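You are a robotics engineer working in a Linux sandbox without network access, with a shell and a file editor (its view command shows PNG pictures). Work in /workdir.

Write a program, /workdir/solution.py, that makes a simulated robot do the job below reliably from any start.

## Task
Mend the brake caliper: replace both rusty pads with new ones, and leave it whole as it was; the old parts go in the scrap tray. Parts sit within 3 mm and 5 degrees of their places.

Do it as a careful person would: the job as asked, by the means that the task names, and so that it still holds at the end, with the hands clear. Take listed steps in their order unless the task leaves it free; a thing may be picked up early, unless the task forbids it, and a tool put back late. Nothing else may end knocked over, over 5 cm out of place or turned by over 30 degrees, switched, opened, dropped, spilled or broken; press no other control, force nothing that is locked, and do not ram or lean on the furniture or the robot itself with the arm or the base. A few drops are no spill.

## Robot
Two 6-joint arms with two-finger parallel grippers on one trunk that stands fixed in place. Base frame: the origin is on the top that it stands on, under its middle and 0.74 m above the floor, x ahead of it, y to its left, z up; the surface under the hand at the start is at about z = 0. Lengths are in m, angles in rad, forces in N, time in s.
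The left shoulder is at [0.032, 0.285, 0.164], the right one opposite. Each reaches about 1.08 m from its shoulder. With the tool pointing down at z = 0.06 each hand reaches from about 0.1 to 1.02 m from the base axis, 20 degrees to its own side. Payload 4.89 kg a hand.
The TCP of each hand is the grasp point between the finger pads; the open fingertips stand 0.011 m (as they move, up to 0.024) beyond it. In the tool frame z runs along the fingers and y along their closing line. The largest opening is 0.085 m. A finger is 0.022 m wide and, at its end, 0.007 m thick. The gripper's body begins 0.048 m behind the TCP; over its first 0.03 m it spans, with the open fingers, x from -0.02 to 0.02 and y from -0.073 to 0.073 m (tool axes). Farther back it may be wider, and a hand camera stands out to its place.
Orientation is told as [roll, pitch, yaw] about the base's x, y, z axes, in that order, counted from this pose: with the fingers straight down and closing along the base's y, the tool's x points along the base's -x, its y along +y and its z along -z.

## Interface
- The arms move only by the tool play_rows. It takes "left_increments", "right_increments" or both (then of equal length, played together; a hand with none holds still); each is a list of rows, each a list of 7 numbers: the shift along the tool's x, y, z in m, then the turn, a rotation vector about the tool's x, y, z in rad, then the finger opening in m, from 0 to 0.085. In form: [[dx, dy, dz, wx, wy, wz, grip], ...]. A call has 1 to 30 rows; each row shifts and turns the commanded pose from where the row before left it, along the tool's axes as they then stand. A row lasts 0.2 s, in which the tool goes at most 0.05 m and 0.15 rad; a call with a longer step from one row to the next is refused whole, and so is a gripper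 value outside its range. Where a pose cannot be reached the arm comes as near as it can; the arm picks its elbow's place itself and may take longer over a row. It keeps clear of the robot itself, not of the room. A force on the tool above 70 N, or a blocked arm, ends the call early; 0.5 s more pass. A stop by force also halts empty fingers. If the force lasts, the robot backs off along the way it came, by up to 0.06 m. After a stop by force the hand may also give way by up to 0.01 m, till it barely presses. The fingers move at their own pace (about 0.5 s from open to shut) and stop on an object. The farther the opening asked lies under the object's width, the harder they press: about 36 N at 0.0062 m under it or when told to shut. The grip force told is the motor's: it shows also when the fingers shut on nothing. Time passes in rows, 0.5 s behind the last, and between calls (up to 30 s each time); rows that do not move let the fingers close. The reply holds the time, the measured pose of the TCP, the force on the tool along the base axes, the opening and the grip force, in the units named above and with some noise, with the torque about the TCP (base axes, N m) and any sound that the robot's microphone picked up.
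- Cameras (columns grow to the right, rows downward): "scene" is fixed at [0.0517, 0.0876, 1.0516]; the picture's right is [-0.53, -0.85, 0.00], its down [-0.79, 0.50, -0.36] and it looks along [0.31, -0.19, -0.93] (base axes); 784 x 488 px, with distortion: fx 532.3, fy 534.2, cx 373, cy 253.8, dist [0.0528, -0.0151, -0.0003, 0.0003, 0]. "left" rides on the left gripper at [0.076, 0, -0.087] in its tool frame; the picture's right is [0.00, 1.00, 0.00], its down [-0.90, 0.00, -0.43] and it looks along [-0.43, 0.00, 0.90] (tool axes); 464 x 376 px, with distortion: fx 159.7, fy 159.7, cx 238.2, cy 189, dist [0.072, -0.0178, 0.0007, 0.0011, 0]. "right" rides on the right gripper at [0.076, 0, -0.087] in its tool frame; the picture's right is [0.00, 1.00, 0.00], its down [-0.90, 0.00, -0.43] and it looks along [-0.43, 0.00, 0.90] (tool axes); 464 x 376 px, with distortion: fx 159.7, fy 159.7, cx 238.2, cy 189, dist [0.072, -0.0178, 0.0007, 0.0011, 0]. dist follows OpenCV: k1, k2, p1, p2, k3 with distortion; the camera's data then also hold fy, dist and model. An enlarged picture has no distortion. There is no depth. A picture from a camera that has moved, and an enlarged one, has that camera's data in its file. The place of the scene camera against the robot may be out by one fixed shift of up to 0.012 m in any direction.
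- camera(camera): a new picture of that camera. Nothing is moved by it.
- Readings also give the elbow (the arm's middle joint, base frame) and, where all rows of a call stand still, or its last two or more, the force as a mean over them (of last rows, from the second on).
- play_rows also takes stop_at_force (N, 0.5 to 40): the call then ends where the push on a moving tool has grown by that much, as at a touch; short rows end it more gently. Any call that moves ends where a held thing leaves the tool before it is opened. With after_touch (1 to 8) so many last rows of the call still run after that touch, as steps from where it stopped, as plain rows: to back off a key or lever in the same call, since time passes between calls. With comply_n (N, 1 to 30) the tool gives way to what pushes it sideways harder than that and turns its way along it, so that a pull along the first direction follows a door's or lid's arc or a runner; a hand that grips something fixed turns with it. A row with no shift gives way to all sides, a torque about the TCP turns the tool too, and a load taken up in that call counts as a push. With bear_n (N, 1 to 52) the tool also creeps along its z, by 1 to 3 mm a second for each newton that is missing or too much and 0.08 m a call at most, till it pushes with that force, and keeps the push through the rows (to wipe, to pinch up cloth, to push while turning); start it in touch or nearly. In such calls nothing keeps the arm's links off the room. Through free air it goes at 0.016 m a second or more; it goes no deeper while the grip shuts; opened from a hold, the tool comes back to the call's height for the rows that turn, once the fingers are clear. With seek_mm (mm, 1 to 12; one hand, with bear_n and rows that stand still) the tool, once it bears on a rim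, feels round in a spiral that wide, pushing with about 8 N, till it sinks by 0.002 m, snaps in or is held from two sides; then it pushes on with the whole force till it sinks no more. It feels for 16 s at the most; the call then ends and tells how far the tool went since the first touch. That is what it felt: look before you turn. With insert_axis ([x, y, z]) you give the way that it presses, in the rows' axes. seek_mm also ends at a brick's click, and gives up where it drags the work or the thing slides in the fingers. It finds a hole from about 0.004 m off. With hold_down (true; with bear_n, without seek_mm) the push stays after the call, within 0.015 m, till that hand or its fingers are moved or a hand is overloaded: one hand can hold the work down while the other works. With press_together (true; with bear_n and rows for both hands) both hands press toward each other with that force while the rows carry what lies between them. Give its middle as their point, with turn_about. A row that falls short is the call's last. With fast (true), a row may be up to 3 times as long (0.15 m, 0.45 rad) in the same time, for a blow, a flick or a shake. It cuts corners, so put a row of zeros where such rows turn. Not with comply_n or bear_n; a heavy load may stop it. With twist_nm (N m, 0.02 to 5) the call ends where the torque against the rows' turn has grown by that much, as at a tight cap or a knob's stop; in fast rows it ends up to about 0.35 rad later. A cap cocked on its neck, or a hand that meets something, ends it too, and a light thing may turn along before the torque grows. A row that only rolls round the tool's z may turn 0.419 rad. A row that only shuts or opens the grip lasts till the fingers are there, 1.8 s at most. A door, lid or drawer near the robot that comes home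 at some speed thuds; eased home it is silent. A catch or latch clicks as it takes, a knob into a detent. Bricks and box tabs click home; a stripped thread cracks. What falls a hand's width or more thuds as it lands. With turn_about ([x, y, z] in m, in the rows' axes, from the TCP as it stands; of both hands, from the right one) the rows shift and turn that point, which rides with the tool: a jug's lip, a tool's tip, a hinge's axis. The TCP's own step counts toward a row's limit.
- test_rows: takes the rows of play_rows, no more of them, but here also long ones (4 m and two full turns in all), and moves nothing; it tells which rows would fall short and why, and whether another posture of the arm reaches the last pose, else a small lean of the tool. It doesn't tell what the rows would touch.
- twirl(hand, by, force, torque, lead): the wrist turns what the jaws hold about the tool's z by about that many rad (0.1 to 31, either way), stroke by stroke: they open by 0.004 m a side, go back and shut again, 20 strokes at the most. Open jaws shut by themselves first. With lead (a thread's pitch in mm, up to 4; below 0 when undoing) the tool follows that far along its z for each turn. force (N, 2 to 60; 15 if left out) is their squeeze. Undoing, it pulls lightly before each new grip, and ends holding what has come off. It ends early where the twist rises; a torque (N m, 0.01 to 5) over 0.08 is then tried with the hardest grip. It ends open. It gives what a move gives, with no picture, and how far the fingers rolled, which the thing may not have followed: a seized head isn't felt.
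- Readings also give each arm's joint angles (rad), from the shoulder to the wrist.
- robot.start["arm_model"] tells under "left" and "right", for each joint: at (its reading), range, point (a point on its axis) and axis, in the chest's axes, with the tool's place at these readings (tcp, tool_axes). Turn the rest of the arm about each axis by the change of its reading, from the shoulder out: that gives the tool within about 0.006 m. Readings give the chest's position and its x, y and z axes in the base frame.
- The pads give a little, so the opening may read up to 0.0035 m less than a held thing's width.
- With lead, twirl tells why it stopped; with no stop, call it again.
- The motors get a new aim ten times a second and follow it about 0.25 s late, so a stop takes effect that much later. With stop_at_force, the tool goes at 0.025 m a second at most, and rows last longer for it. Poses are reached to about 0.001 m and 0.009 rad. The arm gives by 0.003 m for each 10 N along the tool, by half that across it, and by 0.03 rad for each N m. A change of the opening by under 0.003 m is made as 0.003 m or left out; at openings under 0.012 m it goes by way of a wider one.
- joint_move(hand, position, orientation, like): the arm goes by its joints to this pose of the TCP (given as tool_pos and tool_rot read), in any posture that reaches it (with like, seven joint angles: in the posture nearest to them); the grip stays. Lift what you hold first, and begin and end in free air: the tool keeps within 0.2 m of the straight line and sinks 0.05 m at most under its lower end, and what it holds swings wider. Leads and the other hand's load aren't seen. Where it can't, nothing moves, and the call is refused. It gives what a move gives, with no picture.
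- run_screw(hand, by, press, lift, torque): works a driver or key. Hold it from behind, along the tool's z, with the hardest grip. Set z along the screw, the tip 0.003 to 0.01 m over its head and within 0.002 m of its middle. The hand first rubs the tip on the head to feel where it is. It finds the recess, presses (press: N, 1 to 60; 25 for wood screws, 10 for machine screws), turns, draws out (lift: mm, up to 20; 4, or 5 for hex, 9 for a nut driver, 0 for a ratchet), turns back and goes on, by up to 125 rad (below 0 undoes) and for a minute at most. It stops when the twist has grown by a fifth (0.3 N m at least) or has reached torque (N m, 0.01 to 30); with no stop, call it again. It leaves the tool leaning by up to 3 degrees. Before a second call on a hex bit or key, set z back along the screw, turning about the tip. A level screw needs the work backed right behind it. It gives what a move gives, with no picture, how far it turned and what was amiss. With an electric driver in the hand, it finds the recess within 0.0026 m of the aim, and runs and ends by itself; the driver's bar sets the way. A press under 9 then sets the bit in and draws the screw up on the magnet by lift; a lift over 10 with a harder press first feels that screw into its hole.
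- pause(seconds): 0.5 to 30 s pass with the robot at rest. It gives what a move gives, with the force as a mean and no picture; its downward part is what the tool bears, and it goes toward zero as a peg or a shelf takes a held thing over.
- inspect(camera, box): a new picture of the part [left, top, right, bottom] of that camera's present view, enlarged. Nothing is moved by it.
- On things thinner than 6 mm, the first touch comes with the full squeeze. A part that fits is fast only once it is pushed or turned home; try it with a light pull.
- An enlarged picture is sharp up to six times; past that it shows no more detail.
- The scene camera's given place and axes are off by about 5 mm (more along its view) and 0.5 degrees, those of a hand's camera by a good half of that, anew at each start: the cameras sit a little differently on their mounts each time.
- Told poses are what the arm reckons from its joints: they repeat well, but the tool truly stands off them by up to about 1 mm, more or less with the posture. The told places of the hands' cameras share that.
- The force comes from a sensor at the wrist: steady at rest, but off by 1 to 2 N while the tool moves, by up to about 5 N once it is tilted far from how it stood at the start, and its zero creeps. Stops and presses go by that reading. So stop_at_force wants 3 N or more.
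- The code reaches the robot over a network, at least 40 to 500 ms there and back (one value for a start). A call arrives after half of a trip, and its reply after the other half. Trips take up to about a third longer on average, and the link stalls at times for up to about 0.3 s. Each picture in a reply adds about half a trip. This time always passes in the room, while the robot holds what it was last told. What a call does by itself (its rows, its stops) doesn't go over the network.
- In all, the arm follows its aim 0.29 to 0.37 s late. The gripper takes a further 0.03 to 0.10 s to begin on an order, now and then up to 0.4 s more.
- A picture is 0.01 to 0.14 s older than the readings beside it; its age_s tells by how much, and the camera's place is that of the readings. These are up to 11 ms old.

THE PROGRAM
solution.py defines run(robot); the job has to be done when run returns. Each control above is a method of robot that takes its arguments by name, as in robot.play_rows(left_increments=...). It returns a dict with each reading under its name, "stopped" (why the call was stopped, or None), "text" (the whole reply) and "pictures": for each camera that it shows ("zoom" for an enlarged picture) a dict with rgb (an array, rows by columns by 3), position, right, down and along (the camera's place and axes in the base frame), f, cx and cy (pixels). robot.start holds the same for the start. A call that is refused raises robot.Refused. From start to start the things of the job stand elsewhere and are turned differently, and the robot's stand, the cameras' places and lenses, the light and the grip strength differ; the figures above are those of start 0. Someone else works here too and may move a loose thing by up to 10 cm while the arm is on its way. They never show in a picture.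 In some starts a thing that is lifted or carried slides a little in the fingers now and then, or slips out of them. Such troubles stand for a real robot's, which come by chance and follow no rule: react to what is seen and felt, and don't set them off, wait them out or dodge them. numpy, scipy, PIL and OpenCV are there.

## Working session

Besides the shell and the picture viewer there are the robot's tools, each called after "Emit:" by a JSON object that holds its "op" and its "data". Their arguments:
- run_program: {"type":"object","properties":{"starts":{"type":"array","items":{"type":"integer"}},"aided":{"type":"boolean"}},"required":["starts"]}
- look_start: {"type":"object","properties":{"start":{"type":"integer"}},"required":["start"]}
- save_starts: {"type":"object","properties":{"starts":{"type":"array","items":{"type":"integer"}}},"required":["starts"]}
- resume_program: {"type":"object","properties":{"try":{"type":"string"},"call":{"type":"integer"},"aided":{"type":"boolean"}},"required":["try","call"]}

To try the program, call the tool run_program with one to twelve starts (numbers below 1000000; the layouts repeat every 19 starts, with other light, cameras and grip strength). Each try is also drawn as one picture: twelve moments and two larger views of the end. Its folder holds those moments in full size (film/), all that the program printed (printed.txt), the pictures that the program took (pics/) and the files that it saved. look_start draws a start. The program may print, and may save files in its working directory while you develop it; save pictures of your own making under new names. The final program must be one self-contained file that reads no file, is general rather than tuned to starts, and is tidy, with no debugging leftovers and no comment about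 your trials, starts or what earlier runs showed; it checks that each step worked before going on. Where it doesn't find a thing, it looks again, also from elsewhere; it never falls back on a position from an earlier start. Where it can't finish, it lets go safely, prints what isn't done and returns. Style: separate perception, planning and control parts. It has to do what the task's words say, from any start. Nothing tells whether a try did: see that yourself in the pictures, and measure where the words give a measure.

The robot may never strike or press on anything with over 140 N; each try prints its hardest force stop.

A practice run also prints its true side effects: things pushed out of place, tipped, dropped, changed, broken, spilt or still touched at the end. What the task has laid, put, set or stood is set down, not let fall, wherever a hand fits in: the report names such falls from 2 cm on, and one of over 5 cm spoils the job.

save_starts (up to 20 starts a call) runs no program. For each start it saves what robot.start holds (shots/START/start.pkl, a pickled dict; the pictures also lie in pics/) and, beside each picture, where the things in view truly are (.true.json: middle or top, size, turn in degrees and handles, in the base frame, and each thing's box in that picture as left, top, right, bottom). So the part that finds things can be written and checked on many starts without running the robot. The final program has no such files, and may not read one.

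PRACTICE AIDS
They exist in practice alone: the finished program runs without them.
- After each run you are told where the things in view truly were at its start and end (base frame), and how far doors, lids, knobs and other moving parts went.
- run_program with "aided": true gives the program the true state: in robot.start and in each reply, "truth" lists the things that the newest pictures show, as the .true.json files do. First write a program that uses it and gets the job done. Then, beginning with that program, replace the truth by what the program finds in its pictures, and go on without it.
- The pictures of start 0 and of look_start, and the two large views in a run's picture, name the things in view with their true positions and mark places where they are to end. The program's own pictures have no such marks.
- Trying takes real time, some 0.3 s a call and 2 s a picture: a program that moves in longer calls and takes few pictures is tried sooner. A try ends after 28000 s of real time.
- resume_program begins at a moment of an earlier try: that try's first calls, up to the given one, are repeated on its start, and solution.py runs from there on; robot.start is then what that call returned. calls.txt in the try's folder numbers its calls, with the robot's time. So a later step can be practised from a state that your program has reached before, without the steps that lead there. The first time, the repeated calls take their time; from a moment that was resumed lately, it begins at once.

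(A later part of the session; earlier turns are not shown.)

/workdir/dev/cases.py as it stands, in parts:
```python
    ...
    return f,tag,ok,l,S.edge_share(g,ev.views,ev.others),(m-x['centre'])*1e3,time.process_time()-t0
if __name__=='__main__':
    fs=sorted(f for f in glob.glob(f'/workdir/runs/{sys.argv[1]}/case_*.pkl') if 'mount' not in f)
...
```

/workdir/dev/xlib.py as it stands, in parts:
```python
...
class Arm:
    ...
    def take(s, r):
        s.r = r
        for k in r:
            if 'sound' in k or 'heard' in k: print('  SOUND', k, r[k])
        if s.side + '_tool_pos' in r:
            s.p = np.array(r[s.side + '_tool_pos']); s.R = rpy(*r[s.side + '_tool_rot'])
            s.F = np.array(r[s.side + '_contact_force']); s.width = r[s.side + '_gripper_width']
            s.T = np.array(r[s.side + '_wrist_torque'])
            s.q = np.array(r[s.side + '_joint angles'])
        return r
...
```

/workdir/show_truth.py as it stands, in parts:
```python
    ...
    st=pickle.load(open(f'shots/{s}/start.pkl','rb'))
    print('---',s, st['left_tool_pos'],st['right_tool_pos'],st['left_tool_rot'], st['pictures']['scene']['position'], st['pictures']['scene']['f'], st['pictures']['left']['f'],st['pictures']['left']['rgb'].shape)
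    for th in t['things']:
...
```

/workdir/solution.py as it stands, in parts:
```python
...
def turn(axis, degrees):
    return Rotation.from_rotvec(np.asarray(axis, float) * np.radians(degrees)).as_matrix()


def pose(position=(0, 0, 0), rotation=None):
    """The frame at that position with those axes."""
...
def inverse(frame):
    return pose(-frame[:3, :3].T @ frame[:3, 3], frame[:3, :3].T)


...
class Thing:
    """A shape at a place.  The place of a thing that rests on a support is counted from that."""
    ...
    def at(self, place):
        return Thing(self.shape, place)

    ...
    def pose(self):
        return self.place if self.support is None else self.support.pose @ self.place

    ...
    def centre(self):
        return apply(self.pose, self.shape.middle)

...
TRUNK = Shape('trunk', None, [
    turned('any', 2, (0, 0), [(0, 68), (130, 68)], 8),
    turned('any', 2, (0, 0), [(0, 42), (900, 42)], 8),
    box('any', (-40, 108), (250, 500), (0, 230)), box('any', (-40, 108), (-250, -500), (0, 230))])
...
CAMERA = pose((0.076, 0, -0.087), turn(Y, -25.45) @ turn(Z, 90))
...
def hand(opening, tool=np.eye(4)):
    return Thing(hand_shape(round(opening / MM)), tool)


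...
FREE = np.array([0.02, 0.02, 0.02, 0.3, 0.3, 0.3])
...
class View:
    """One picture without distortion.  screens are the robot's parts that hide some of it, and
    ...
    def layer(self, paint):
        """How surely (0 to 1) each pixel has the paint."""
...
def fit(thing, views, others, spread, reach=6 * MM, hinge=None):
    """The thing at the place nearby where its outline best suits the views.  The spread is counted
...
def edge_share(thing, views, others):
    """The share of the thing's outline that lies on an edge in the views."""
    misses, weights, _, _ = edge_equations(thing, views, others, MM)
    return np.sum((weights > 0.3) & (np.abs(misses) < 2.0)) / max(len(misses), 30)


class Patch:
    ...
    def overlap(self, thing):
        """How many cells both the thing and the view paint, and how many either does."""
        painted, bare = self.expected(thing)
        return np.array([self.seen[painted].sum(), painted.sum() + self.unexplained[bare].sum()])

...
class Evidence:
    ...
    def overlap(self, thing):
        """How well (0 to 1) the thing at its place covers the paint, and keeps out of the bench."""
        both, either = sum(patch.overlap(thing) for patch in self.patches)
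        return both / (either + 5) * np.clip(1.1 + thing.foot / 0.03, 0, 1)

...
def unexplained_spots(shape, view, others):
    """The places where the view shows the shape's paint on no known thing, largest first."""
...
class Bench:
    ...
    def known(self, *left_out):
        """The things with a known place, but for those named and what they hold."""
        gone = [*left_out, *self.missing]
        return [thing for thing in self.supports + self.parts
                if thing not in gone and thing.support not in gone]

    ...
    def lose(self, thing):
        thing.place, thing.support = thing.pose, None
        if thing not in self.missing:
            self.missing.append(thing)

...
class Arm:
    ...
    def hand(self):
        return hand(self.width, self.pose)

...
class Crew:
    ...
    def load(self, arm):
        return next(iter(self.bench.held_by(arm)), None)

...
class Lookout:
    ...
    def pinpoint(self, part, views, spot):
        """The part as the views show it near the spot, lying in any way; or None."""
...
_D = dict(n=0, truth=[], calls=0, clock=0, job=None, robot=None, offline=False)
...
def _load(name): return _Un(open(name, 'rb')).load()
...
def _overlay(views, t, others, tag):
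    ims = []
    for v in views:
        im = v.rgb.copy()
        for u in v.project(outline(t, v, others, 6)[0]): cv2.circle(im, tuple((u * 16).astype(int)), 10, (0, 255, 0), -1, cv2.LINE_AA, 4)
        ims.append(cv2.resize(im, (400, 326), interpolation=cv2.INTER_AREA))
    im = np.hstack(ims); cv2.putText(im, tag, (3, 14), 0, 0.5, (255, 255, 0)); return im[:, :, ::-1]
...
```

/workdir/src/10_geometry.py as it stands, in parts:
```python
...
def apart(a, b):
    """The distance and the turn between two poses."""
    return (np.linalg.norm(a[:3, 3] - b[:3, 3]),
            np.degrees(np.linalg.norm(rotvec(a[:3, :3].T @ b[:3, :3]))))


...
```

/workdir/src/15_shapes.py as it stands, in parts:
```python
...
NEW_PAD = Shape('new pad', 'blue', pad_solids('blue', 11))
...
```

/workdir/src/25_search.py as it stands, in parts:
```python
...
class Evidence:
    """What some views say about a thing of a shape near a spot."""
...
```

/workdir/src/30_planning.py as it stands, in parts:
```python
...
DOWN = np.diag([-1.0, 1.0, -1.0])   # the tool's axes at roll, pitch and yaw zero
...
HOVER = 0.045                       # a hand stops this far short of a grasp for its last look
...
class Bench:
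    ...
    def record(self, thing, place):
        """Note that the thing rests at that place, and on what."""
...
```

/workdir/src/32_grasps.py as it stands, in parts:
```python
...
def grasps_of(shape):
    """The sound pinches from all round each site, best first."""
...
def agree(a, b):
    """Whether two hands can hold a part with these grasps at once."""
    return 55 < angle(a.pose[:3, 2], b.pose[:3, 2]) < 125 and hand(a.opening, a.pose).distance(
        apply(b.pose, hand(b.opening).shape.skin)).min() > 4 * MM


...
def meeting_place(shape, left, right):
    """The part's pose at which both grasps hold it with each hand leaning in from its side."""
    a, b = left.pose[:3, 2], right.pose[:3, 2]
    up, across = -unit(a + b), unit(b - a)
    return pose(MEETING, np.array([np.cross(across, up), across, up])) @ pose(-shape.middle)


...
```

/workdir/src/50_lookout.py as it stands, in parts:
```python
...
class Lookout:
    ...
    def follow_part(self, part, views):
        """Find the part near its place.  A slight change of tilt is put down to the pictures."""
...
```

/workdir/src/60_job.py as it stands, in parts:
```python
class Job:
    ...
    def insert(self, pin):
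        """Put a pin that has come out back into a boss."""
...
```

```bash
cd /workdir && cat src/20_vision.py src/25_search.py; cat runs/039_start608/pics/227_zoom.json
```

```text
# ==========================================================================================
# Perception: pictures, colours, and fitting the shapes to them
# ==========================================================================================

# Hue range and least saturation of the paints, with the bench taken as grey.
HUES = {'red': (-16, 8, 0.36), 'rust': (8.5, 24, 0.26), 'wood': (24, 41, 0.25),
        'brass': (38, 85, 0.2), 'blue': (195, 240, 0.38)}
# The colours that may be taken for a paint.
LOOKALIKES = {paint: (paint, 'any') for paint in HUES}
LOOKALIKES['steel'] = ('steel', 'any', 'black', 'iron', 'lining', 'blue')

# How far a fit may shift (m) and turn (rad) a thing, or a camera on its mount.
LEVEL = np.array([0.03, 0.03, 1e-5, 1e-5, 1e-5, 0.5])
UNTILTED = np.array([0.02, 0.02, 0.02, 1e-5, 1e-5, 0.3])
FREE = np.array([0.02, 0.02, 0.02, 0.3, 0.3, 0.3])
PINCHED = np.array([0.02, 1e-4, 0.02, 1e-4, 0.3, 1e-4])   # in the frame of the holding tool
HINGED = np.array([0.02, 2e-4, 2e-4, 1e-5, 0.1, 0.02])    # in the frame of a pin's boss
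MOUNT_PLAY = np.array([0.002, 0.002, 0.003, 0.004, 0.004, 0.004])

LEAST_LIKENESS = 0.5   # a fit that explains less of the pictures is taken for no find


def bench_tint(rgb):
    """The colour of the bench in a picture that shows much of it, with green as 1."""
    hsv = cv2.cvtColor(rgb, cv2.COLOR_RGB2HSV)
    grey = rgb[(hsv[..., 1] < 95) & (hsv[..., 2] > 50) & (hsv[..., 2] < 210)].astype(float)
    return np.median(grey / grey[:, 1:2], axis=0) if len(grey) else np.ones(3)


def hue_layer(balanced, low, high, least):
    """How surely (0 to 1) each pixel has a hue in that range and at least that saturation."""
    hue, saturation, value = cv2.split(cv2.cvtColor(balanced, cv2.COLOR_RGB2HSV))
    off = np.abs((hue - (low + high) / 2 + 180) % 360 - 180)
    return (np.clip(0.5 + ((high - low) / 2 - off) / 5, 0, 1)
            * np.clip(0.5 + (saturation - least) / 0.14, 0, 1)
            * np.clip((saturation * value - 0.03) / 0.04, 0, 1))


def steel_layer(balanced):
    """Steel is a grey that is a little bluer than the bench."""
    red, green, blue = cv2.split(np.log(cv2.GaussianBlur(balanced, (0, 0), 1) + 0.03))
    blueness = blue - (red + green) / 2
    return (np.clip((blueness - 0.025) / 0.035, 0, 1) * np.clip((0.32 - blueness) / 0.1, 0, 1)
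            * np.clip((0.2 - np.abs(red - green)) / 0.08, 0, 1))


class Lens:
    """What is learnt about one camera: its colour cast, and how it sits on its mount."""

    def __init__(self):
        self.tint = None
        self.mount = np.zeros(6)


class View:
    """One picture without distortion.  screens are the robot's parts that hide some of it, and
    strays are the paints of missing parts, which may hide anything."""

    def __init__(self, picture, lens, screens, strays):
        axes = np.array([picture['right'], picture['down'], picture['along']]).T
        self.told = pose(picture['position'], Rotation.from_matrix(axes).as_matrix())
        self.focal = picture['f']
        self.middle = np.array([picture['cx'], picture['cy']])
        self.rgb = np.asarray(picture['rgb'], np.uint8)
        self.size = np.array(self.rgb.shape[1::-1])
        self.lens, self.screens, self.strays = lens, screens, strays
        if lens.tint is None:
            lens.tint = bench_tint(self.rgb)
        balanced = (self.rgb / (255 * lens.tint)).astype(np.float32)
        self.balanced = cv2.GaussianBlur(balanced, (0, 0), 0.7)
        self.layers = {}

    @property
    def pose(self):
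        return self.told @ nudge(self.lens.mount)

    @property
    def eye(self):
        return self.pose[:3, 3]

    def project(self, points):
        local = apply(inverse(self.pose), points)
        return local[..., :2] / np.maximum(local[..., 2:], MM) * self.focal + self.middle

    def rays(self, pixels):
        """The directions of the pixels, each of depth 1."""
        flat = (np.atleast_2d(pixels) - self.middle) / self.focal
        return np.c_[flat, np.ones(len(flat))] @ self.pose[:3, :3].T

    def on_level(self, pixel, height):
        """Where the pixel lies if it shows something at that height."""
        ray = self.rays(pixel)[0]
        return self.eye + ray * (height - self.eye[2]) / min(ray[2], -MM)

    def scale(self, point):
        """Pixels to the metre at that point."""
        return self.focal / max(apply(inverse(self.pose), point)[2], 0.02)

    def shows(self, pixels, border=0):
        return np.all((pixels >= border) & (pixels <= self.size - 1 - border), axis=-1)

    def layer(self, paint):
        """How surely (0 to 1) each pixel has the paint."""
        if paint not in self.layers:
            layer = (hue_layer(self.balanced, *HUES[paint]) if paint in HUES
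                     else steel_layer(self.balanced))
            glint = np.ones((5, 5) if paint == 'brass' else (1, 1))
            self.layers[paint] = cv2.morphologyEx(layer, cv2.MORPH_CLOSE, glint)
        return self.layers[paint]


def sample(layer, pixels):
    """The layer's values at a table (rows x columns x 2) of pixels."""
    return cv2.remap(layer, pixels.astype(np.float32), None, cv2.INTER_LINEAR,
                     borderMode=cv2.BORDER_REPLICATE)


def lattice(xs, ys):
    return np.stack(np.meshgrid(xs, ys), axis=-1)


def first_hits(things, eye, rays, margin=0.0):
    """The depth and the colour of what each ray meets first."""
    depth, colour = np.full(len(rays), np.inf), np.full(len(rays), '', '<U8')
    ways = rays / np.linalg.norm(rays, axis=1, keepdims=True)
    for thing in things:
        near = np.flatnonzero(np.linalg.norm(np.cross(ways, thing.centre - eye), axis=1)
                              < thing.shape.radius + 2 * margin)
        if len(near):
            hits = thing.hits(eye, rays[near], margin)
            nearer = hits.min(1) < depth[near]
            depth[near[nearer]] = hits.min(1)[nearer]
            colour[near[nearer]] = thing.shape.colours[hits.argmin(1)[nearer]]
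    return depth, colour


def outline(thing, view, others, spacing):
    """Points of the thing where its paint should end in the view, and the outward directions."""
    eye, shape, frame = view.eye, thing.shape, thing.pose
    points, normals, owners = [], [], []
    for index, solid in enumerate(shape.solids):
        if solid.colour not in (shape.paint, 'lining'):
            continue
        corners = apply(frame, solid.points)
        pixels = view.project(corners)
        ring = cv2.convexHull(pixels.astype(np.float32), returnPoints=False)[:, 0]
        ends = np.roll(ring, -1)
        sides = pixels[ends] - pixels[ring]
        lengths = np.linalg.norm(sides, axis=1) + 1e-9
        run = np.r_[0, np.cumsum(lengths)]
        marks = np.arange(0.5, run[-1], max(spacing, run[-1] / 400))
        side = np.searchsorted(run, marks) - 1
        share = ((marks - run[side]) / lengths[side])[:, None]
        points.append(corners[ring[side]] * (1 - share) + corners[ends[side]] * share)
        normals.append(sides[side, ::-1] * [1, -1] / lengths[side, None])
        owners.append(np.full(len(marks), index))
    points, normals, owners = np.vstack(points), np.vstack(normals), np.concatenate(owners)
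    shown = view.shows(view.project(points), 3)
    points, normals, owners = points[shown], normals[shown], owners[shown]

    own = thing.hits(eye, points - eye, 0.5 * MM)
    own[np.arange(len(owners)), owners] = np.inf
    depth, behind = first_hits([*others, *view.screens], eye, points - eye, 0.3 * MM)
    behind = np.where(own.min(1) < depth, shape.colours[own.argmin(1)], behind)
    painted = shape.colours[owners] == shape.paint
    edge = (painted != (behind == shape.paint)) | (shape.paint == 'steel')
    keep = edge & (np.minimum(depth, own.min(1)) > 1)
    return points[keep], np.where(painted[:, None], normals, -normals)[keep]


def find_edges(view, paint, pixels, normals, reach):
    """How far along each direction the paint truly ends, and how plainly (0 to 1).  That is where
    the picture changes most, close to where the paint gives out."""
    steps = np.arange(-reach - 3, reach + 4)

    def fall(layer):
        line = sample(layer, pixels[:, None] + steps[:, None] * normals[:, None])
        return (line[:, :-4] + line[:, 1:-3] - line[:, 3:-1] - line[:, 4:]) / 2

    change = np.linalg.norm(fall(view.balanced), axis=2)
    if paint in HUES:
        plain = cv2.dilate(fall(view.layer(paint)), np.ones((1, 5)))
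    elif paint == 'steel':
        change = np.hypot(change, 0.1 * fall(view.layer(paint)))
        plain = change / (change + 0.12)
    else:
        plain = -fall(np.log(view.balanced.mean(2) + 0.05))
    before, here, after = change[:, :-2], change[:, 1:-1], change[:, 2:]
    plain = np.clip((plain[:, 1:-1] - 0.2) / 0.4, 0, 1) * (here >= before) * (here >= after)
    misses = steps[3:-3] + np.clip(
        0.5 * (after - before) / np.maximum(2 * here - before - after, 1e-6), -0.5, 0.5)
    best = (plain * here / (here + 0.12) * np.exp(-0.5 * (misses / reach) ** 2)).argmax(1)
    return misses[np.arange(len(best)), best], plain[np.arange(len(best)), best]


def edge_equations(thing, views, others, reach):
    """Misses of the outline (pixels), their weights, and how they change with the thing's
    pose (about its centre, in base axes) and with the camera's mount."""
    parts = [(np.zeros(0), np.zeros(0), np.zeros((0, 6)), np.zeros((0, 6)))]
    for view in views:
        span = int(np.clip(reach * view.scale(thing.centre), 3, 40))
        points, normals = outline(thing, view, others, 4 + span / 4)
        if len(points):
            misses, plain = find_edges(view, thing.shape.paint, view.project(points), normals, span)
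            local = apply(inverse(view.pose), points)
            slope = np.c_[normals, -np.sum(normals * local[:, :2], 1) / local[:, 2]]
            slope *= view.focal / local[:, 2:]
            in_base = slope @ view.pose[:3, :3].T
            parts.append((misses, plain, np.c_[in_base, np.cross(points - thing.centre, in_base)],
                          -np.c_[slope, np.cross(local, slope)]))
    return [np.concatenate(part) for part in zip(*parts)]


def robust_step(slopes, misses, weights, offset, spread):
    """The step that best closes the misses, while offset + step stays about within spread."""
    step = np.zeros(len(spread))
    for _ in range(4):
        left = misses - slopes @ step
        usual = max(1.5 * np.median(np.abs(left[weights > 0])), 0.8) if weights.any() else 1.0
        trust = weights / (1 + (left / (2 * usual)) ** 2) / (3 * usual) ** 2
        step = np.linalg.solve(slopes.T @ (slopes * trust[:, None]) + np.diag(spread ** -2.0),
                               slopes.T @ (misses * trust) - offset / spread ** 2)
    return step


def moved(thing, step):
    """The thing after a shift and a turn about its centre."""
    return thing.at(pose(thing.centre) @ nudge(step) @ pose(-thing.centre) @ thing.pose)


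def fit(thing, views, others, spread, reach=6 * MM, hinge=None):
    """The thing at the place nearby where its outline best suits the views.  The spread is counted
    in the frame of the hinge, or else from the thing's centre."""
    hinge = pose(thing.centre) if hinge is None else hinge
    offset, basis = np.zeros(6), np.kron(np.eye(2), hinge[:3, :3])
    basis[:3, 3:] = np.cross(hinge[:3, :3].T, thing.centre - hinge[:3, 3]).T
    for span in np.geomspace(reach, 0.8 * MM, 7):
        misses, weights, slopes, _ = edge_equations(thing, views, others, span)
        step = robust_step(slopes @ basis, misses, weights, offset, spread)
        thing, offset = moved(thing, basis @ step), offset + step
    return thing


def fit_with_mount(thing, views, others):
    """Fit a thing that stands on the bench together with the mount of the views' camera."""
    lens = views[0].lens
    for span in np.geomspace(8 * MM, 1 * MM, 8):
        misses, weights, by_pose, by_mount = edge_equations(thing, views, others, span)
        step = robust_step(np.c_[by_pose, by_mount], misses, weights * 0.2,
                           np.r_[np.zeros(6), lens.mount], np.r_[LEVEL, MOUNT_PLAY])
        thing, lens.mount = moved(thing, step[:6]), lens.mount + step[6:]
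    return thing


def align(view, landmark, others):
    """Correct the view's place so that it shows the landmark where that is known to be."""
    seen = fit(landmark, [view], others, MOUNT_PLAY, 4 * MM)
    view.told = landmark.pose @ inverse(seen.pose) @ view.told


def edge_share(thing, views, others):
    """The share of the thing's outline that lies on an edge in the views."""
    misses, weights, _, _ = edge_equations(thing, views, others, MM)
    return np.sum((weights > 0.3) & (np.abs(misses) < 2.0)) / max(len(misses), 30)


class Patch:
    """A coarse grid of pixels round a spot, to compare guesses with a view's paint quickly."""

    def __init__(self, view, shape, spot, radius, others):
        side = np.linspace(-radius, radius, 96 if shape is PIN else 48)
        pixels = view.project(spot) + lattice(side, side) * view.scale(spot)
        self.eye, self.rays = view.eye, view.rays(pixels.reshape(-1, 2))
        self.cell = (side[1] - side[0]) * view.pose[:3, :2]
        shown = view.shows(pixels)
        for paint in set(view.strays) - {shape.paint}:
            shown &= sample(view.layer(paint), pixels) < 0.5
        depth, colour = (each.reshape(shown.shape) for each in
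                         first_hits([*others, *view.screens], self.eye, self.rays, MM))
        self.depth = np.where(shown, depth + 2 * MM, 0)
        self.seen = sample(view.layer(shape.paint), pixels) * shown
        self.unexplained = self.seen * ~np.isin(colour, LOOKALIKES[shape.paint])

    def expected(self, thing):
        """Where the thing would show its paint, and the surroundings where it would not."""
        depth, colour = (each.reshape(self.depth.shape)
                         for each in first_hits([thing], self.eye, self.rays))
        painted = (colour == thing.shape.paint) & (depth < self.depth)
        near = cv2.dilate(np.uint8(depth < np.inf), np.ones((13, 13))) > 0
        return painted, near & ~painted & (colour != 'any')

    def overlap(self, thing):
        """How many cells both the thing and the view paint, and how many either does."""
        painted, bare = self.expected(thing)
        return np.array([self.seen[painted].sum(), painted.sum() + self.unexplained[bare].sum()])

    def drift(self, thing):
        """The shift across the view that best brings the thing onto the unexplained paint."""
        painted, bare = self.expected(thing)
        reach = len(painted) // 3
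        match = cv2.matchTemplate(np.pad(self.unexplained, reach),
                                  np.float32(painted - 0.2 * bare), cv2.TM_CCORR)
        _, peak, _, cell = cv2.minMaxLoc(cv2.GaussianBlur(match, (0, 0), 0.7))
        return self.cell @ (np.array(cell) - reach) * (peak > 1)


class Evidence:
    """What some views say about a thing of a shape near a spot."""

    def __init__(self, shape, views, others, spot, leeway):
        self.views, self.others = views, others
        self.patches = [Patch(view, shape, spot, shape.radius + leeway, others)
                        for view in views if shape.paint in LOOKALIKES]

    def overlap(self, thing):
        """How well (0 to 1) the thing at its place covers the paint, and keeps out of the bench."""
        both, either = sum(patch.overlap(thing) for patch in self.patches)
        return both / (either + 5) * np.clip(1.1 + thing.foot / 0.03, 0, 1)

    def likeness(self, thing):
        """How well (0 to 1) the thing at its place explains paint and edges."""
        edges = edge_share(thing, self.views, self.others)
        return (2 * self.overlap(thing) + edges) / 3 if self.patches else edges

    def centred(self, thing, spread):
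        """The thing shifted onto the paint that it is to explain."""
        stiffness, pull = np.diag((2 * MM / spread[:3]) ** 2), np.zeros(3)
        for patch in self.patches:
            way = unit(thing.centre - patch.eye)
            across = np.eye(3) - np.outer(way, way)
            stiffness, pull = stiffness + across, pull + across @ patch.drift(thing)
        return thing.at(shifted(thing.pose, np.linalg.solve(stiffness, pull)))

    def sifted(self, guesses):
        """Better guesses from rough ones: the likeliest are turned a little, again and again."""
        chance = np.random.default_rng(0)
        guesses = [self.centred(guess, FREE) for guess in guesses]
        for kept, jolt in ((30, 0.2), (16, 0.12), (8, 0.06)):
            guesses = sorted(guesses, key=self.overlap)[-kept:]
            guesses += [self.centred(moved(guess, np.r_[0, 0, 0, chance.normal(0, jolt, 3)]), FREE)
                        for guess in guesses for _ in range(6)]
        return guesses

    def best(self, guesses, spread, hinge=None):
        """The best fit from the likeliest guesses, or None if it is no good."""
        if len(guesses) > 6:
            guesses = sorted(guesses, key=self.overlap)[-(3 + len(guesses) // 20):]
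        fits = [fit(guess, self.views, self.others, spread, 6 * MM, hinge) for guess in guesses]
        found = fit(max(fits, key=self.likeness), self.views, self.others, spread, 3 * MM, hinge)
        return found if self.likeness(found) >= LEAST_LIKENESS else None


def unexplained_spots(shape, view, others):
    """The places where the view shows the shape's paint on no known thing, largest first."""
    pixels = lattice(*[np.arange(0, size, 2.0) for size in view.size])
    rays = view.rays(pixels.reshape(-1, 2))
    colour = first_hits([*others, *view.screens], view.eye, rays, 3 * MM)[1]
    known = np.isin(colour, LOOKALIKES[shape.paint]).reshape(pixels.shape[:2])
    mask = ((sample(view.layer(shape.paint), pixels) > 0.5) & ~known).astype(np.uint8)
    mask = cv2.morphologyEx(mask, cv2.MORPH_OPEN, np.ones((2, 2)))
    count, labels = cv2.connectedComponents(cv2.dilate(mask, np.ones((7, 7))))
    spots = []
    for label in range(1, count):
        blob = pixels[(labels == label) & (mask > 0)]
        ray = view.rays(blob.mean(0))
        spot = view.on_level(blob.mean(0), 0)
        depth = first_hits(others, view.eye, ray, 0.01)[0][0]
        if np.isfinite(depth):
            spot = view.eye + depth * ray[0]
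        size = 2 * np.sqrt(len(blob)) / view.scale(spot)
        if 0.2 < size / shape.radius < 2.5:
            spots.append((size, spot))
    return [spot for _, spot in sorted(spots, key=lambda pair: -pair[0])]


def rectangles(view, size, height, others, count):
    """The poses of the plainest level rectangles of that size (x, y) and height in the view."""
    cell = np.clip(min(size) / 26, 1.5 * MM, 4 * MM)
    side = np.arange(-0.25, 0.25, cell)
    cells = np.dstack([lattice(side, side), np.zeros((len(side), len(side)))])
    coarse = lattice(*[np.arange(0, length, 4.0) for length in view.size])
    rays = view.rays(coarse.reshape(-1, 2))
    depth = first_hits([*others, *view.screens], view.eye, rays, 3 * MM)[0]
    top = view.eye[2] + np.minimum(depth, 10) * rays[:, 2]
    free = np.float32(np.abs(np.maximum(top, 0) - height + 0.013) < 0.025)
    free = free.reshape(coarse.shape[:2])
    half = np.round(np.array(size) / 2 / cell).astype(int)
    grey, found = np.log(view.balanced.mean(2) + 0.05), []
    for yaw in range(0, 180, 4):
        frame = pose(view.on_level(view.size / 2, height), turn(Z, yaw))
        pixels = view.project(apply(frame, cells))
        plan, valid = sample(grey, pixels), sample(free, pixels / 4) * view.shows(pixels, 2)
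        score = (paired_lines(plan, valid, half[0], half[1])
                 * paired_lines(plan.T.copy(), valid.T, half[1], half[0]).T)
        for _ in range(count):
            row, column = np.unravel_index(score.argmax(), score.shape)
            found.append((score[row, column], frame @ pose(cells[row, column])))
            score[max(row - 4, 0):row + 5, max(column - 4, 0):column + 5] = 0
    distinct = []
    for _, frame in sorted(found, key=lambda pair: -pair[0]):
        if len(distinct) < count and all(apart(frame, other)[0] > 5 * cell for other in distinct):
            distinct.append(frame)
    return distinct


def paired_lines(plan, valid, half_gap, half_length):
    """How plainly straight edges run down the plan on both sides of each cell."""
    across = np.abs(cv2.blur(cv2.Sobel(plan, -1, 1, 0), (1, 7)))
    along = cv2.blur(np.abs(cv2.Sobel(plan, -1, 0, 1)), (1, 7))
    edge = cv2.dilate(across / (across + 3 * along + 0.2), np.ones((1, 3))) * valid
    line = np.pad(cv2.blur(edge, (1, 2 * half_length)), ((0, 0), (half_gap, half_gap)))
    return (line[:, :-2 * half_gap] + 0.1) * (line[:, 2 * half_gap:] + 0.1)


{"position": [0.1997, -0.0044, 0.3892], "right": [0.0024, 1.0, -0.0011], "down": [0.9019, -0.0017, 0.4319], "along": [0.4319, -0.0021, -0.9019], "f": 505.4, "cx": 451.9, "cy": 474.2, "age_s": 0.02}
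```

```bash
cd /workdir && sed -n 1,205p src/10_geometry.py
```

```text
"""Replace the two pads of a brake caliper.

One hand holds the caliper down while the other draws the retaining pins back till they
clear the pads.  The anti-rattle plate waits on the bench, the rusty pads are laid in the
scrap tray, and the new pads, the plate and the pins go in as the leaflet shows.

Every step begins and ends with a look, and the next step follows from what was seen.  So a
thing that has slipped or has been moved is found again, and its step is done again.

The parts of the file: geometry, perception, planning, control, and the job itself.
"""
import collections
import contextlib
import functools
import itertools

import cv2
import numpy as np
from scipy.spatial import ConvexHull
from scipy.spatial.transform import Rotation

# ==========================================================================================
# Geometry: poses (4 x 4 matrices, metres, degrees) and the shapes of the things
# ==========================================================================================

MM = 1e-3
X, Y, Z = np.eye(3)


def turn(axis, degrees):
    return Rotation.from_rotvec(np.asarray(axis, float) * np.radians(degrees)).as_matrix()


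def pose(position=(0, 0, 0), rotation=None):
    """The frame at that position with those axes."""
    result = np.eye(4)
    result[:3, 3] = position
    if rotation is not None:
        result[:3, :3] = rotation
    return result


def inverse(frame):
    return pose(-frame[:3, :3].T @ frame[:3, 3], frame[:3, :3].T)


def apply(frame, points):
    return np.asarray(points) @ frame[:3, :3].T + frame[:3, 3]


def shifted(frame, offset):
    """The frame moved along the base's axes."""
    return pose(offset) @ frame


def nudge(step):
    """The pose for a shift and a rotation vector, given as six numbers."""
    return pose(step[:3], Rotation.from_rotvec(step[3:]).as_matrix())


def rotvec(rotation):
    return Rotation.from_matrix(rotation).as_rotvec()


def unit(vector):
    return vector / max(np.linalg.norm(vector), 1e-12)


def angle(a, b):
    """The angle between two directions."""
    return np.degrees(np.arccos(np.clip(unit(a) @ unit(b), -1, 1)))


def heading(vector):
    return np.degrees(np.arctan2(vector[1], vector[0]))


def apart(a, b):
    """The distance and the turn between two poses."""
    return (np.linalg.norm(a[:3, 3] - b[:3, 3]),
            np.degrees(np.linalg.norm(rotvec(a[:3, :3].T @ b[:3, :3]))))


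# A convex piece of one colour.  Its outline is made of points, its bulk of planes.
Solid = collections.namedtuple('Solid', 'colour points planes')


def hull(colour, points, bulk=None):
    """The solid round the points (mm)."""
    planes = ConvexHull(np.asarray(points if bulk is None else bulk, float) * MM).equations
    return Solid(colour, np.asarray(points, float) * MM, np.unique(planes.round(7), axis=0))


def box(colour, xs, ys, zs, fillet=0.0):
    """A block between the given limits (mm), with rounded edges."""
    limits = np.sort(np.array([xs, ys, zs], float))
    corners = np.array(list(itertools.product(*limits)))
    if not fillet:
        return hull(colour, corners)
    outward = np.sign(corners - limits.mean(1))
    ways = np.array([unit(np.array(way, float)) * (1 + 0.03 * (sum(way) > 1))
                     for way in itertools.product((0, 1), repeat=3) if any(way)])
    points = corners[:, None] + fillet * outward[:, None] * (ways - 1)
    return hull(colour, points.reshape(-1, 3), corners)


def turned(colour, axis, centre, profile, sides=16):
    """A round piece along an axis (0, 1 or 2); profile lists (place on the axis, radius)."""
    phi = np.arange(sides) * 2 * np.pi / sides
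    ring = np.c_[np.cos(phi), np.sin(phi)] * 1.01
    return hull(colour, np.vstack([np.insert(centre + radius * ring, axis, at, axis=1)
                                   for at, radius in profile]))


class Shape:
    """A rigid set of solids.  paint is the colour by which the cameras know it."""

    def __init__(self, name, paint, solids):
        self.name, self.paint, self.solids = name, paint, solids
        self.points = np.vstack([solid.points for solid in solids])
        self.planes = np.vstack([solid.planes for solid in solids]).astype(np.float32)
        self.first_plane = np.cumsum([0] + [len(solid.planes) for solid in solids[:-1]])
        self.colours = np.array([solid.colour for solid in solids])
        self.middle = (self.points.min(0) + self.points.max(0)) / 2
        self.radius = np.linalg.norm(self.points - self.middle, axis=1).max()

    def skin(self):
        """Points all over the surface, closer together on small solids."""
        patches = []
        for solid in self.solids:
            size = np.ptp(solid.points, axis=0).max()
            spacing = np.clip(size / 12, 3 * MM, 10 * MM)
            count = int(1.5 * size / spacing) + 1
            shares = np.array([(i, j, count - i - j) for i in range(count + 1)
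                               for j in range(count + 1 - i)]) / count
            points = (shares @ solid.points[ConvexHull(solid.points).simplices]).reshape(-1, 3)
            kept = np.unique((points / spacing).round(), axis=0, return_index=True)[1]
            patches += [solid.points, points[kept]]
        return np.vstack(patches)


class Thing:
    """A shape at a place.  The place of a thing that rests on a support is counted from that."""

    def __init__(self, shape, place, support=None):
        self.shape, self.place, self.support = shape, place, support

    def at(self, place):
        return Thing(self.shape, place)

    @property
    def pose(self):
        return self.place if self.support is None else self.support.pose @ self.place

    @property
    def centre(self):
        return apply(self.pose, self.shape.middle)

    @property
    def foot(self):
        """The height of the lowest point."""
        return apply(self.pose, self.shape.points)[:, 2].min()

    def hits(self, origin, rays, margin=0.0):
        """How far along each ray each solid begins (rays x solids); inf for a miss."""
        planes, first = self.shape.planes, self.shape.first_plane
        offset = planes[:, :3] @ apply(inverse(self.pose), origin) + planes[:, 3] - margin
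        slope = planes[:, :3] @ (rays @ self.pose[:3, :3]).T.astype(np.float32)
        slope[slope == 0] = 1e-12
        reach = -offset.astype(np.float32)[:, None] / slope
        enter = np.maximum.reduceat(np.where(slope < 0, reach, -np.inf), first)
        leave = np.minimum.reduceat(np.where(slope > 0, reach, np.inf), first)
        return np.where((enter < leave) & (enter > 0), enter, np.inf).T

    def distance(self, points):
        """About how far each point is from the thing; below zero inside it."""
        local = apply(inverse(self.pose), points).astype(np.float32)
        beyond = self.shape.planes[:, :3] @ local.T + self.shape.planes[:, 3:]
        return np.maximum.reduceat(beyond, self.shape.first_plane).min(0)


def together(support, riders):
    """One thing made of a support and what rests on it, whose colour is left open."""
    solids = [Solid('any', apply(rider.place, solid.points), solid.planes @ inverse(rider.place))
              for rider in riders for solid in rider.shape.solids]
    shape = support.shape
    return Thing(Shape(shape.name, shape.paint, shape.solids + solids), support.pose)


def grounded(shape, place, height):
    """The place raised or lowered till the shape's lowest point is at that height."""
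    return shifted(place, (height - Thing(shape, place).foot) * Z)


def gap(points, obstacles):
    """The least distance from the points to the bench or an obstacle."""
    least = points[:, 2].min()
    for thing in obstacles:
        near = np.linalg.norm(points - thing.centre, axis=1) < thing.shape.radius + max(least, 0)
        if near.any():
            least = min(least, thing.distance(points[near]).min())
    return least
```

```bash
cd /workdir && cat > dev/replay608.py <<'E'
import json, numpy as np, solution as S, cv2
from PIL import Image
from solution import *
P=S._print
S._D['offline']=True; S._D['robot']=object()
job,_=S._load('runs/040_start608/state_169.pkl'); S._D['job']=job
b=job.bench
def view(n, arm):
    j=json.load(open(f'runs/039_start608/pics/{n}_zoom.json'))
    j['rgb']=np.array(Image.open(f'runs/039_start608/pics/{n}_zoom.png').convert('RGB'))
    cam=pose(j['position'], np.c_[j['right'],j['down'],j['along']])
    return View(j, arm.lens, [hand(0.085, cam@inverse(CAMERA)), Thing(TRUNK,pose())], [p.shape.paint for p in b.parts if p in b.missing])
pad=min(b.new_pads,key=lambda p:p.centre[0]); b.lose(pad)
def show(t,e): P((t.centre*1e3).round(1), 'x-axis', t.pose[:3,0].round(2), 'z', t.pose[:3,2].round(2), f'ov {e.overlap(t):.2f} edge {edge_share(t,e.views,e.others):.2f} foot {t.foot*1e3:.1f}')
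if __name__=='__main__':
    vs=[view(n,job.crew.right) for n in ('227','230','232')]
    ov=view('225',job.crew.right)
    spots=unexplained_spots(pad.shape,ov,b.known(pad)); P(spots)
    f=job.lookout.pinpoint(pad,vs,spots[0])
    e=S._D['fit'][0]; show(f,e)
    g=fit(f.at(f.pose@pose(rotation=turn(Z,180))),vs,e.others,FREE); show(g,e)
    ims=[S._overlay(vs,f,e.others,'found'),S._overlay(vs,g,e.others,'flip'), np.hstack([cv2.resize(np.dstack([v.layer('blue')*255]*3).astype(np.uint8),(400,326)) for v in vs])]
    cv2.imwrite('/tmp/o.png',np.vstack(ims))
    P(job.crew.right.lens.tint, job.crew.left.lens.tint)
E
python dev/replay608.py
```

```text
[array([ 1.86106459e-01, -1.55413264e-01,  5.55111512e-17])]
[ 180.8 -143.8    9. ] x-axis [-0.02 -0.01  1.  ] z [ 0.19 -0.98 -0.  ] ov 0.88 edge 0.88 foot 0.2
[ 180.9 -143.4   -1.2] x-axis [ 0.04 -0.   -1.  ] z [ 0.19 -0.98  0.01] ov 0.30 edge 0.79 foot -10.7
[1.06837607 1.         0.86486486] [1.03571429 1.         0.88034188]
```

View /tmp/o.png

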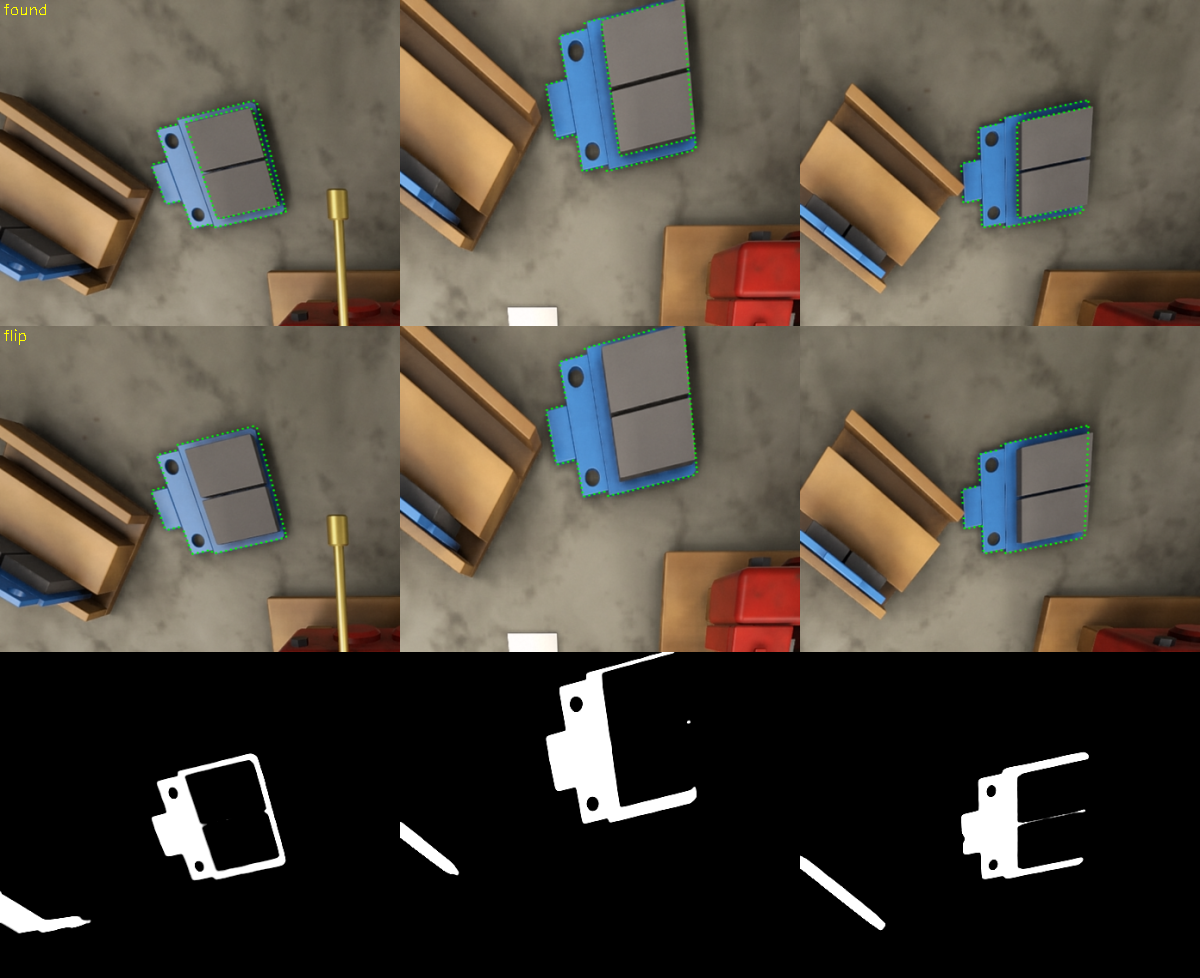

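```bash
cd /workdir && cat > dev/replay608b.py <<'E'
import sys; sys.path.insert(0,'dev')
from replay608 import *
L,R=job.crew.left,job.crew.right
def tool(n):
    j=json.load(open(f'runs/039_start608/pics/{n}_zoom.json'))
    return pose(j['position'], Rotation.from_matrix(np.c_[j['right'],j['down'],j['along']]).as_matrix())@inverse(CAMERA)
def put(arm,t,w):
    arm.readings[arm.side+'_tool_pos']=t[:3,3]; arm.readings[arm.side+'_tool_rot']=Rotation.from_matrix(t[:3,:3]@DOWN).as_euler('xyz'); arm.readings[arm.side+'_gripper_width']=w
vs=[view(n,R) for n in ('227','230','232')]
f=job.lookout.pinpoint(pad,vs,np.array([.186,-.155,0])); b.record(pad,f.pose)
for ns in (('240','243'),('259','262')):
    vs=[view(n,L) for n in ns]; job.lookout.follow_part(pad,vs); show(pad,S._D['fit'][0])
    t=tool(ns[1])@pose(HOVER*Z)
    g=min(grasps_of(NEW_PAD),key=lambda g: apart(pad.pose@g.pose,t)[0]+apart(pad.pose@g.pose,t)[1]/1000); P(g.width,g.cost,(g.pose[:3,3]*1e3).round(1),g.pose[:3,2].round(2),apart(pad.pose@g.pose,t))
t=tool('276')@pose(HOVER*Z)
sec=min(grasps_of(NEW_PAD)[:40],key=lambda s: sum(apart(meeting_place(NEW_PAD,g,s)@s.pose,t)) if agree(g,s) else 1e9)
place=meeting_place(NEW_PAD,g,sec); P(apart(place@sec.pose,t))
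put(L,place@g.pose,0.076); pad.place,pad.support=inverse(g.pose),L
hv=[view(n,R) for n in ('274','276')]
for v,n in zip(hv,('274','276')): v.screens=[hand(0.019,tool(n)),L.hand]
before=pad.at(pad.pose)
if __name__=='__main__':
    ims=[]
    old=Evidence.best
    def best(s,*a):
        r=old(s,*a); e,t,l=S._D['fit']; P('like',round(l,2),end=' '); show(t,e); ims.append(S._overlay(hv,t,e.others,f'{l:.2f}')); return r
    Evidence.best=best
    P('expected',before.centre, before.pose[:3,0].round(2))
    try: job.lookout.follow_part(pad,hv)
    except Setback as s: P(s)
    ims.append(np.hstack([cv2.resize(np.dstack([v.layer('blue')*255]*3).astype(np.uint8),(400,326)) for v in hv]))
    cv2.imwrite('/tmp/o.png',np.vstack(ims))
    for y in (80,140,200,260): P(hv[0].rgb[y,205], cv2.cvtColor(hv[0].balanced,cv2.COLOR_RGB2HSV)[y,205])
E
python dev/replay608b.py
```

```text
[ 180.5 -142.9    9.2] x-axis [-0.02 -0.01  1.  ] z [ 0.19 -0.98 -0.01] ov 0.86 edge 0.78 foot 0.4
0.076 5.625 [12.4  0.  30. ] [-1.  0. -0.] (np.float64(0.0021329383884991647), np.float64(0.7464148037018213))
[ 183.5 -143.6    8.8] x-axis [-0.02 -0.01  1.  ] z [ 0.19 -0.98 -0.01] ov 0.87 edge 0.77 foot -0.0
0.076 5.625 [12.4  0.  30. ] [-1.  0. -0.] (np.float64(0.002914875609847681), np.float64(0.8582035305462921))
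(np.float64(0.0007244916857573763), np.float64(0.2633792576256972))
expected [ 3.00000000e-01 -3.46944695e-18  2.60000000e-01] [-0.    0.71  0.71]
like 0.48 [300.    0.  259.8] x-axis [0.   0.71 0.7 ] z [ 0.   -0.7   0.71] ov 0.41 edge 0.62 foot 221.8
like 0.68 [300.   -7.8 252. ] x-axis [-0.   -0.71 -0.7 ] z [ 0.   -0.7   0.71] ov 0.57 edge 0.88 foot 215.9
[52 37 47] [2.7976407e+02 3.1452245e-01 2.1348952e-01]
[48 34 45] [2.7665945e+02 3.4705365e-01 2.0378293e-01]
[51 41 50] [2.6456415e+02 2.9178473e-01 2.2593522e-01]
[51 49 57] [236.03476      0.2717453    0.25837794]
```

View /tmp/o.png

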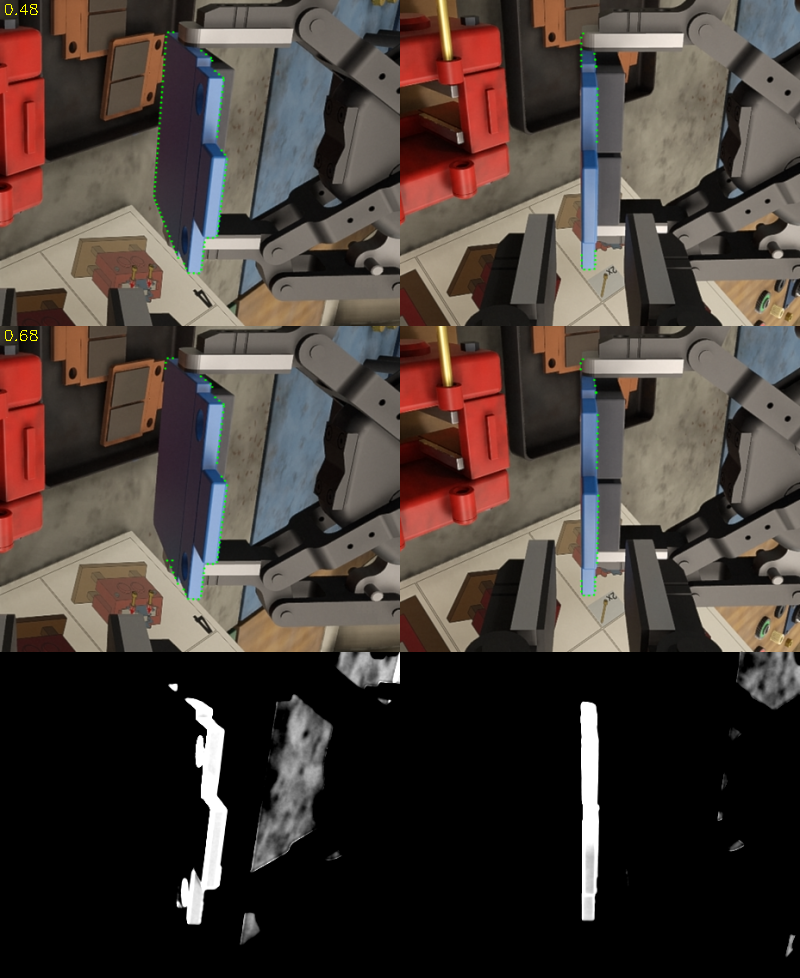

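```bash
cd /workdir && cat dev/x_drop.py dev/ed.py; cat src/34_ways.py; ls dev
```

```text
_DROPS = {'anti-rattle plate': 1, 'rusty pad': 1, 'new pad': 1, 'pin': 1}
@_wrap(Arm, 'fly')
def _(old, s, corners):
    load = _D['job'].crew.load(s)
    if load is not None and load.shape is not PIN and _DROPS.get(load.shape.name) and apart(s.aim, corners[-1])[0] > 0.12:
        _DROPS[load.shape.name] -= 1
        share = np.random.default_rng(int(_D['clock'] * 10)).uniform(0.15, 0.8)
        old(s, [corners[0], between(corners[0], corners[1], share, s.sign)])
        _p('DROP', load.shape.name, share); s.opening = s.width + 0.012; s.play([s.aim] * 3); s.opening = 0.0
        raise Setback('dropped')
    old(s, corners)
@_wrap(Handler, 'leave')
def _(old, s, arm, part, rest=None):
    if part.shape is PIN and _DROPS.get('pin'):
        _DROPS['pin'] -= 1; _p('DROP pin')
        arm.slide(shifted(arm.aim, -0.02 * X))
    old(s, arm, part, rest)
def sub(f, a, b, n=1):
    f='/workdir/'+f; s=open(f).read(); assert a in s, (f,a); open(f,'w').write(s.replace(a,b,n))
def cut(f, a, b, new):
    """replace from marker a up to (not including) marker b (None = end of file)"""
    f='/workdir/'+f; s=open(f).read(); i=s.index(a); j=len(s) if b is None else s.index(b,i); open(f,'w').write(s[:i]+new+s[j:])
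def between(a, b, share, sign):
    """The tool pose that share of the way from a to b, going the way round that the wrist can."""
    blend = (1 - share) * lean_and_twist(a, sign) + share * lean_and_twist(b, sign)
    return pose((1 - share) * a[:3, 3] + share * b[:3, 3],
                turn(blend[:3], 1) @ turn(Z, blend[3] - EASY_YAW * sign) @ DOWN)


def viewpoint(target, distance, yaw, tilt=0):
    """The tool pose whose camera sees the target from that far, in line with the fingers."""
    rotation = turn(Z, yaw) @ turn(Y, -tilt) @ DOWN
    return pose(target - rotation @ (CAMERA[:3, 3] + distance * Z), rotation)


def inboard(tool):
    """The nearest pose that doesn't swing the arm's shoulder out over the bench."""
    return shifted(tool, (np.clip(tool[1, 3], -INBOARD, INBOARD) - tool[1, 3]) * Y)


def sidestep(skin, tool, obstacles, sign):
    """A free pose beside the tool's for a second view, if possible toward the arm's own side."""
    side = unit(tool[:3, 1] * (1, 1, 0))
    side *= np.sign(side @ ((0.3, 0.25 * sign, 0) - tool[:3, 3])) or 1
    options = [shifted(tool, 0.07 * way + rise * Z)
               for way in (side, -side, X) for rise in np.arange(0, ABOVE_ALL, 0.02)]
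    options.sort(key=lambda option: cramp(option, sign))
    return next((option for option in options if gap(apply(option, skin), obstacles) > 0.012), tool)


def stations(hint):
    """Spots of the bench to look down on, one after the other, for a thing that is missing."""
    first = np.r_[np.clip(hint[:2], (0.2, -0.45), (0.5, 0.45)), 0]
    grid = [np.array([x, y, 0]) for x in (0.22, 0.42) for y in np.arange(-0.44, 0.45, 0.22)]
    return [first] + sorted(grid, key=lambda spot: np.linalg.norm(spot - first))


def route(skin, start, goal, obstacles, other_hand, sign):
    """The two corners of the lowest way on which the skin (points in the tool's frame) keeps
    well clear, or else of a high one on which it just does; None if there is neither."""
    def sweep(a, b):
        distance, degrees = apart(a, b)
        return (apply(between(a, b, share, sign), skin)
                for share in np.linspace(0, 1, int(distance / 0.02 + degrees / 12) + 2))

    if gap(apply(goal, skin), obstacles) < -MM:
        return None
    heights = np.arange(min(start[2, 3], goal[2, 3]), 0.6, 0.02)
    for height, margin in [*itertools.product(heights, [0.015]), (0.4, 0.001)]:
        rise, fall = (shifted(end, max(height - end[2, 3], 0) * Z) for end in (start, goal))
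        if all(gap(points, [*obstacles, other_hand]) > margin for points in sweep(rise, fall)):
            ends = np.vstack([*sweep(start, rise), *sweep(fall, goal)])
            return (rise, fall) if other_hand.distance(ends).min() > 0.005 else None
    return None


cal0.py
cases.py
col.py
debug.py
dims.py
e1.py
e2.py
e3.py
e4.py
e5.py
e6.py
e7.py
e8.py
e9.py
ed.py
geo.py
m0.npy
pushlog.py
replay608.py
replay608b.py
t1.py
v.py
x_drop.py
x_fric.py
x_loose.py
x_pin.py
x_reach.py
x_rock.py
x_t.py
x_tray.py
x_weak.py
xlib.py
```

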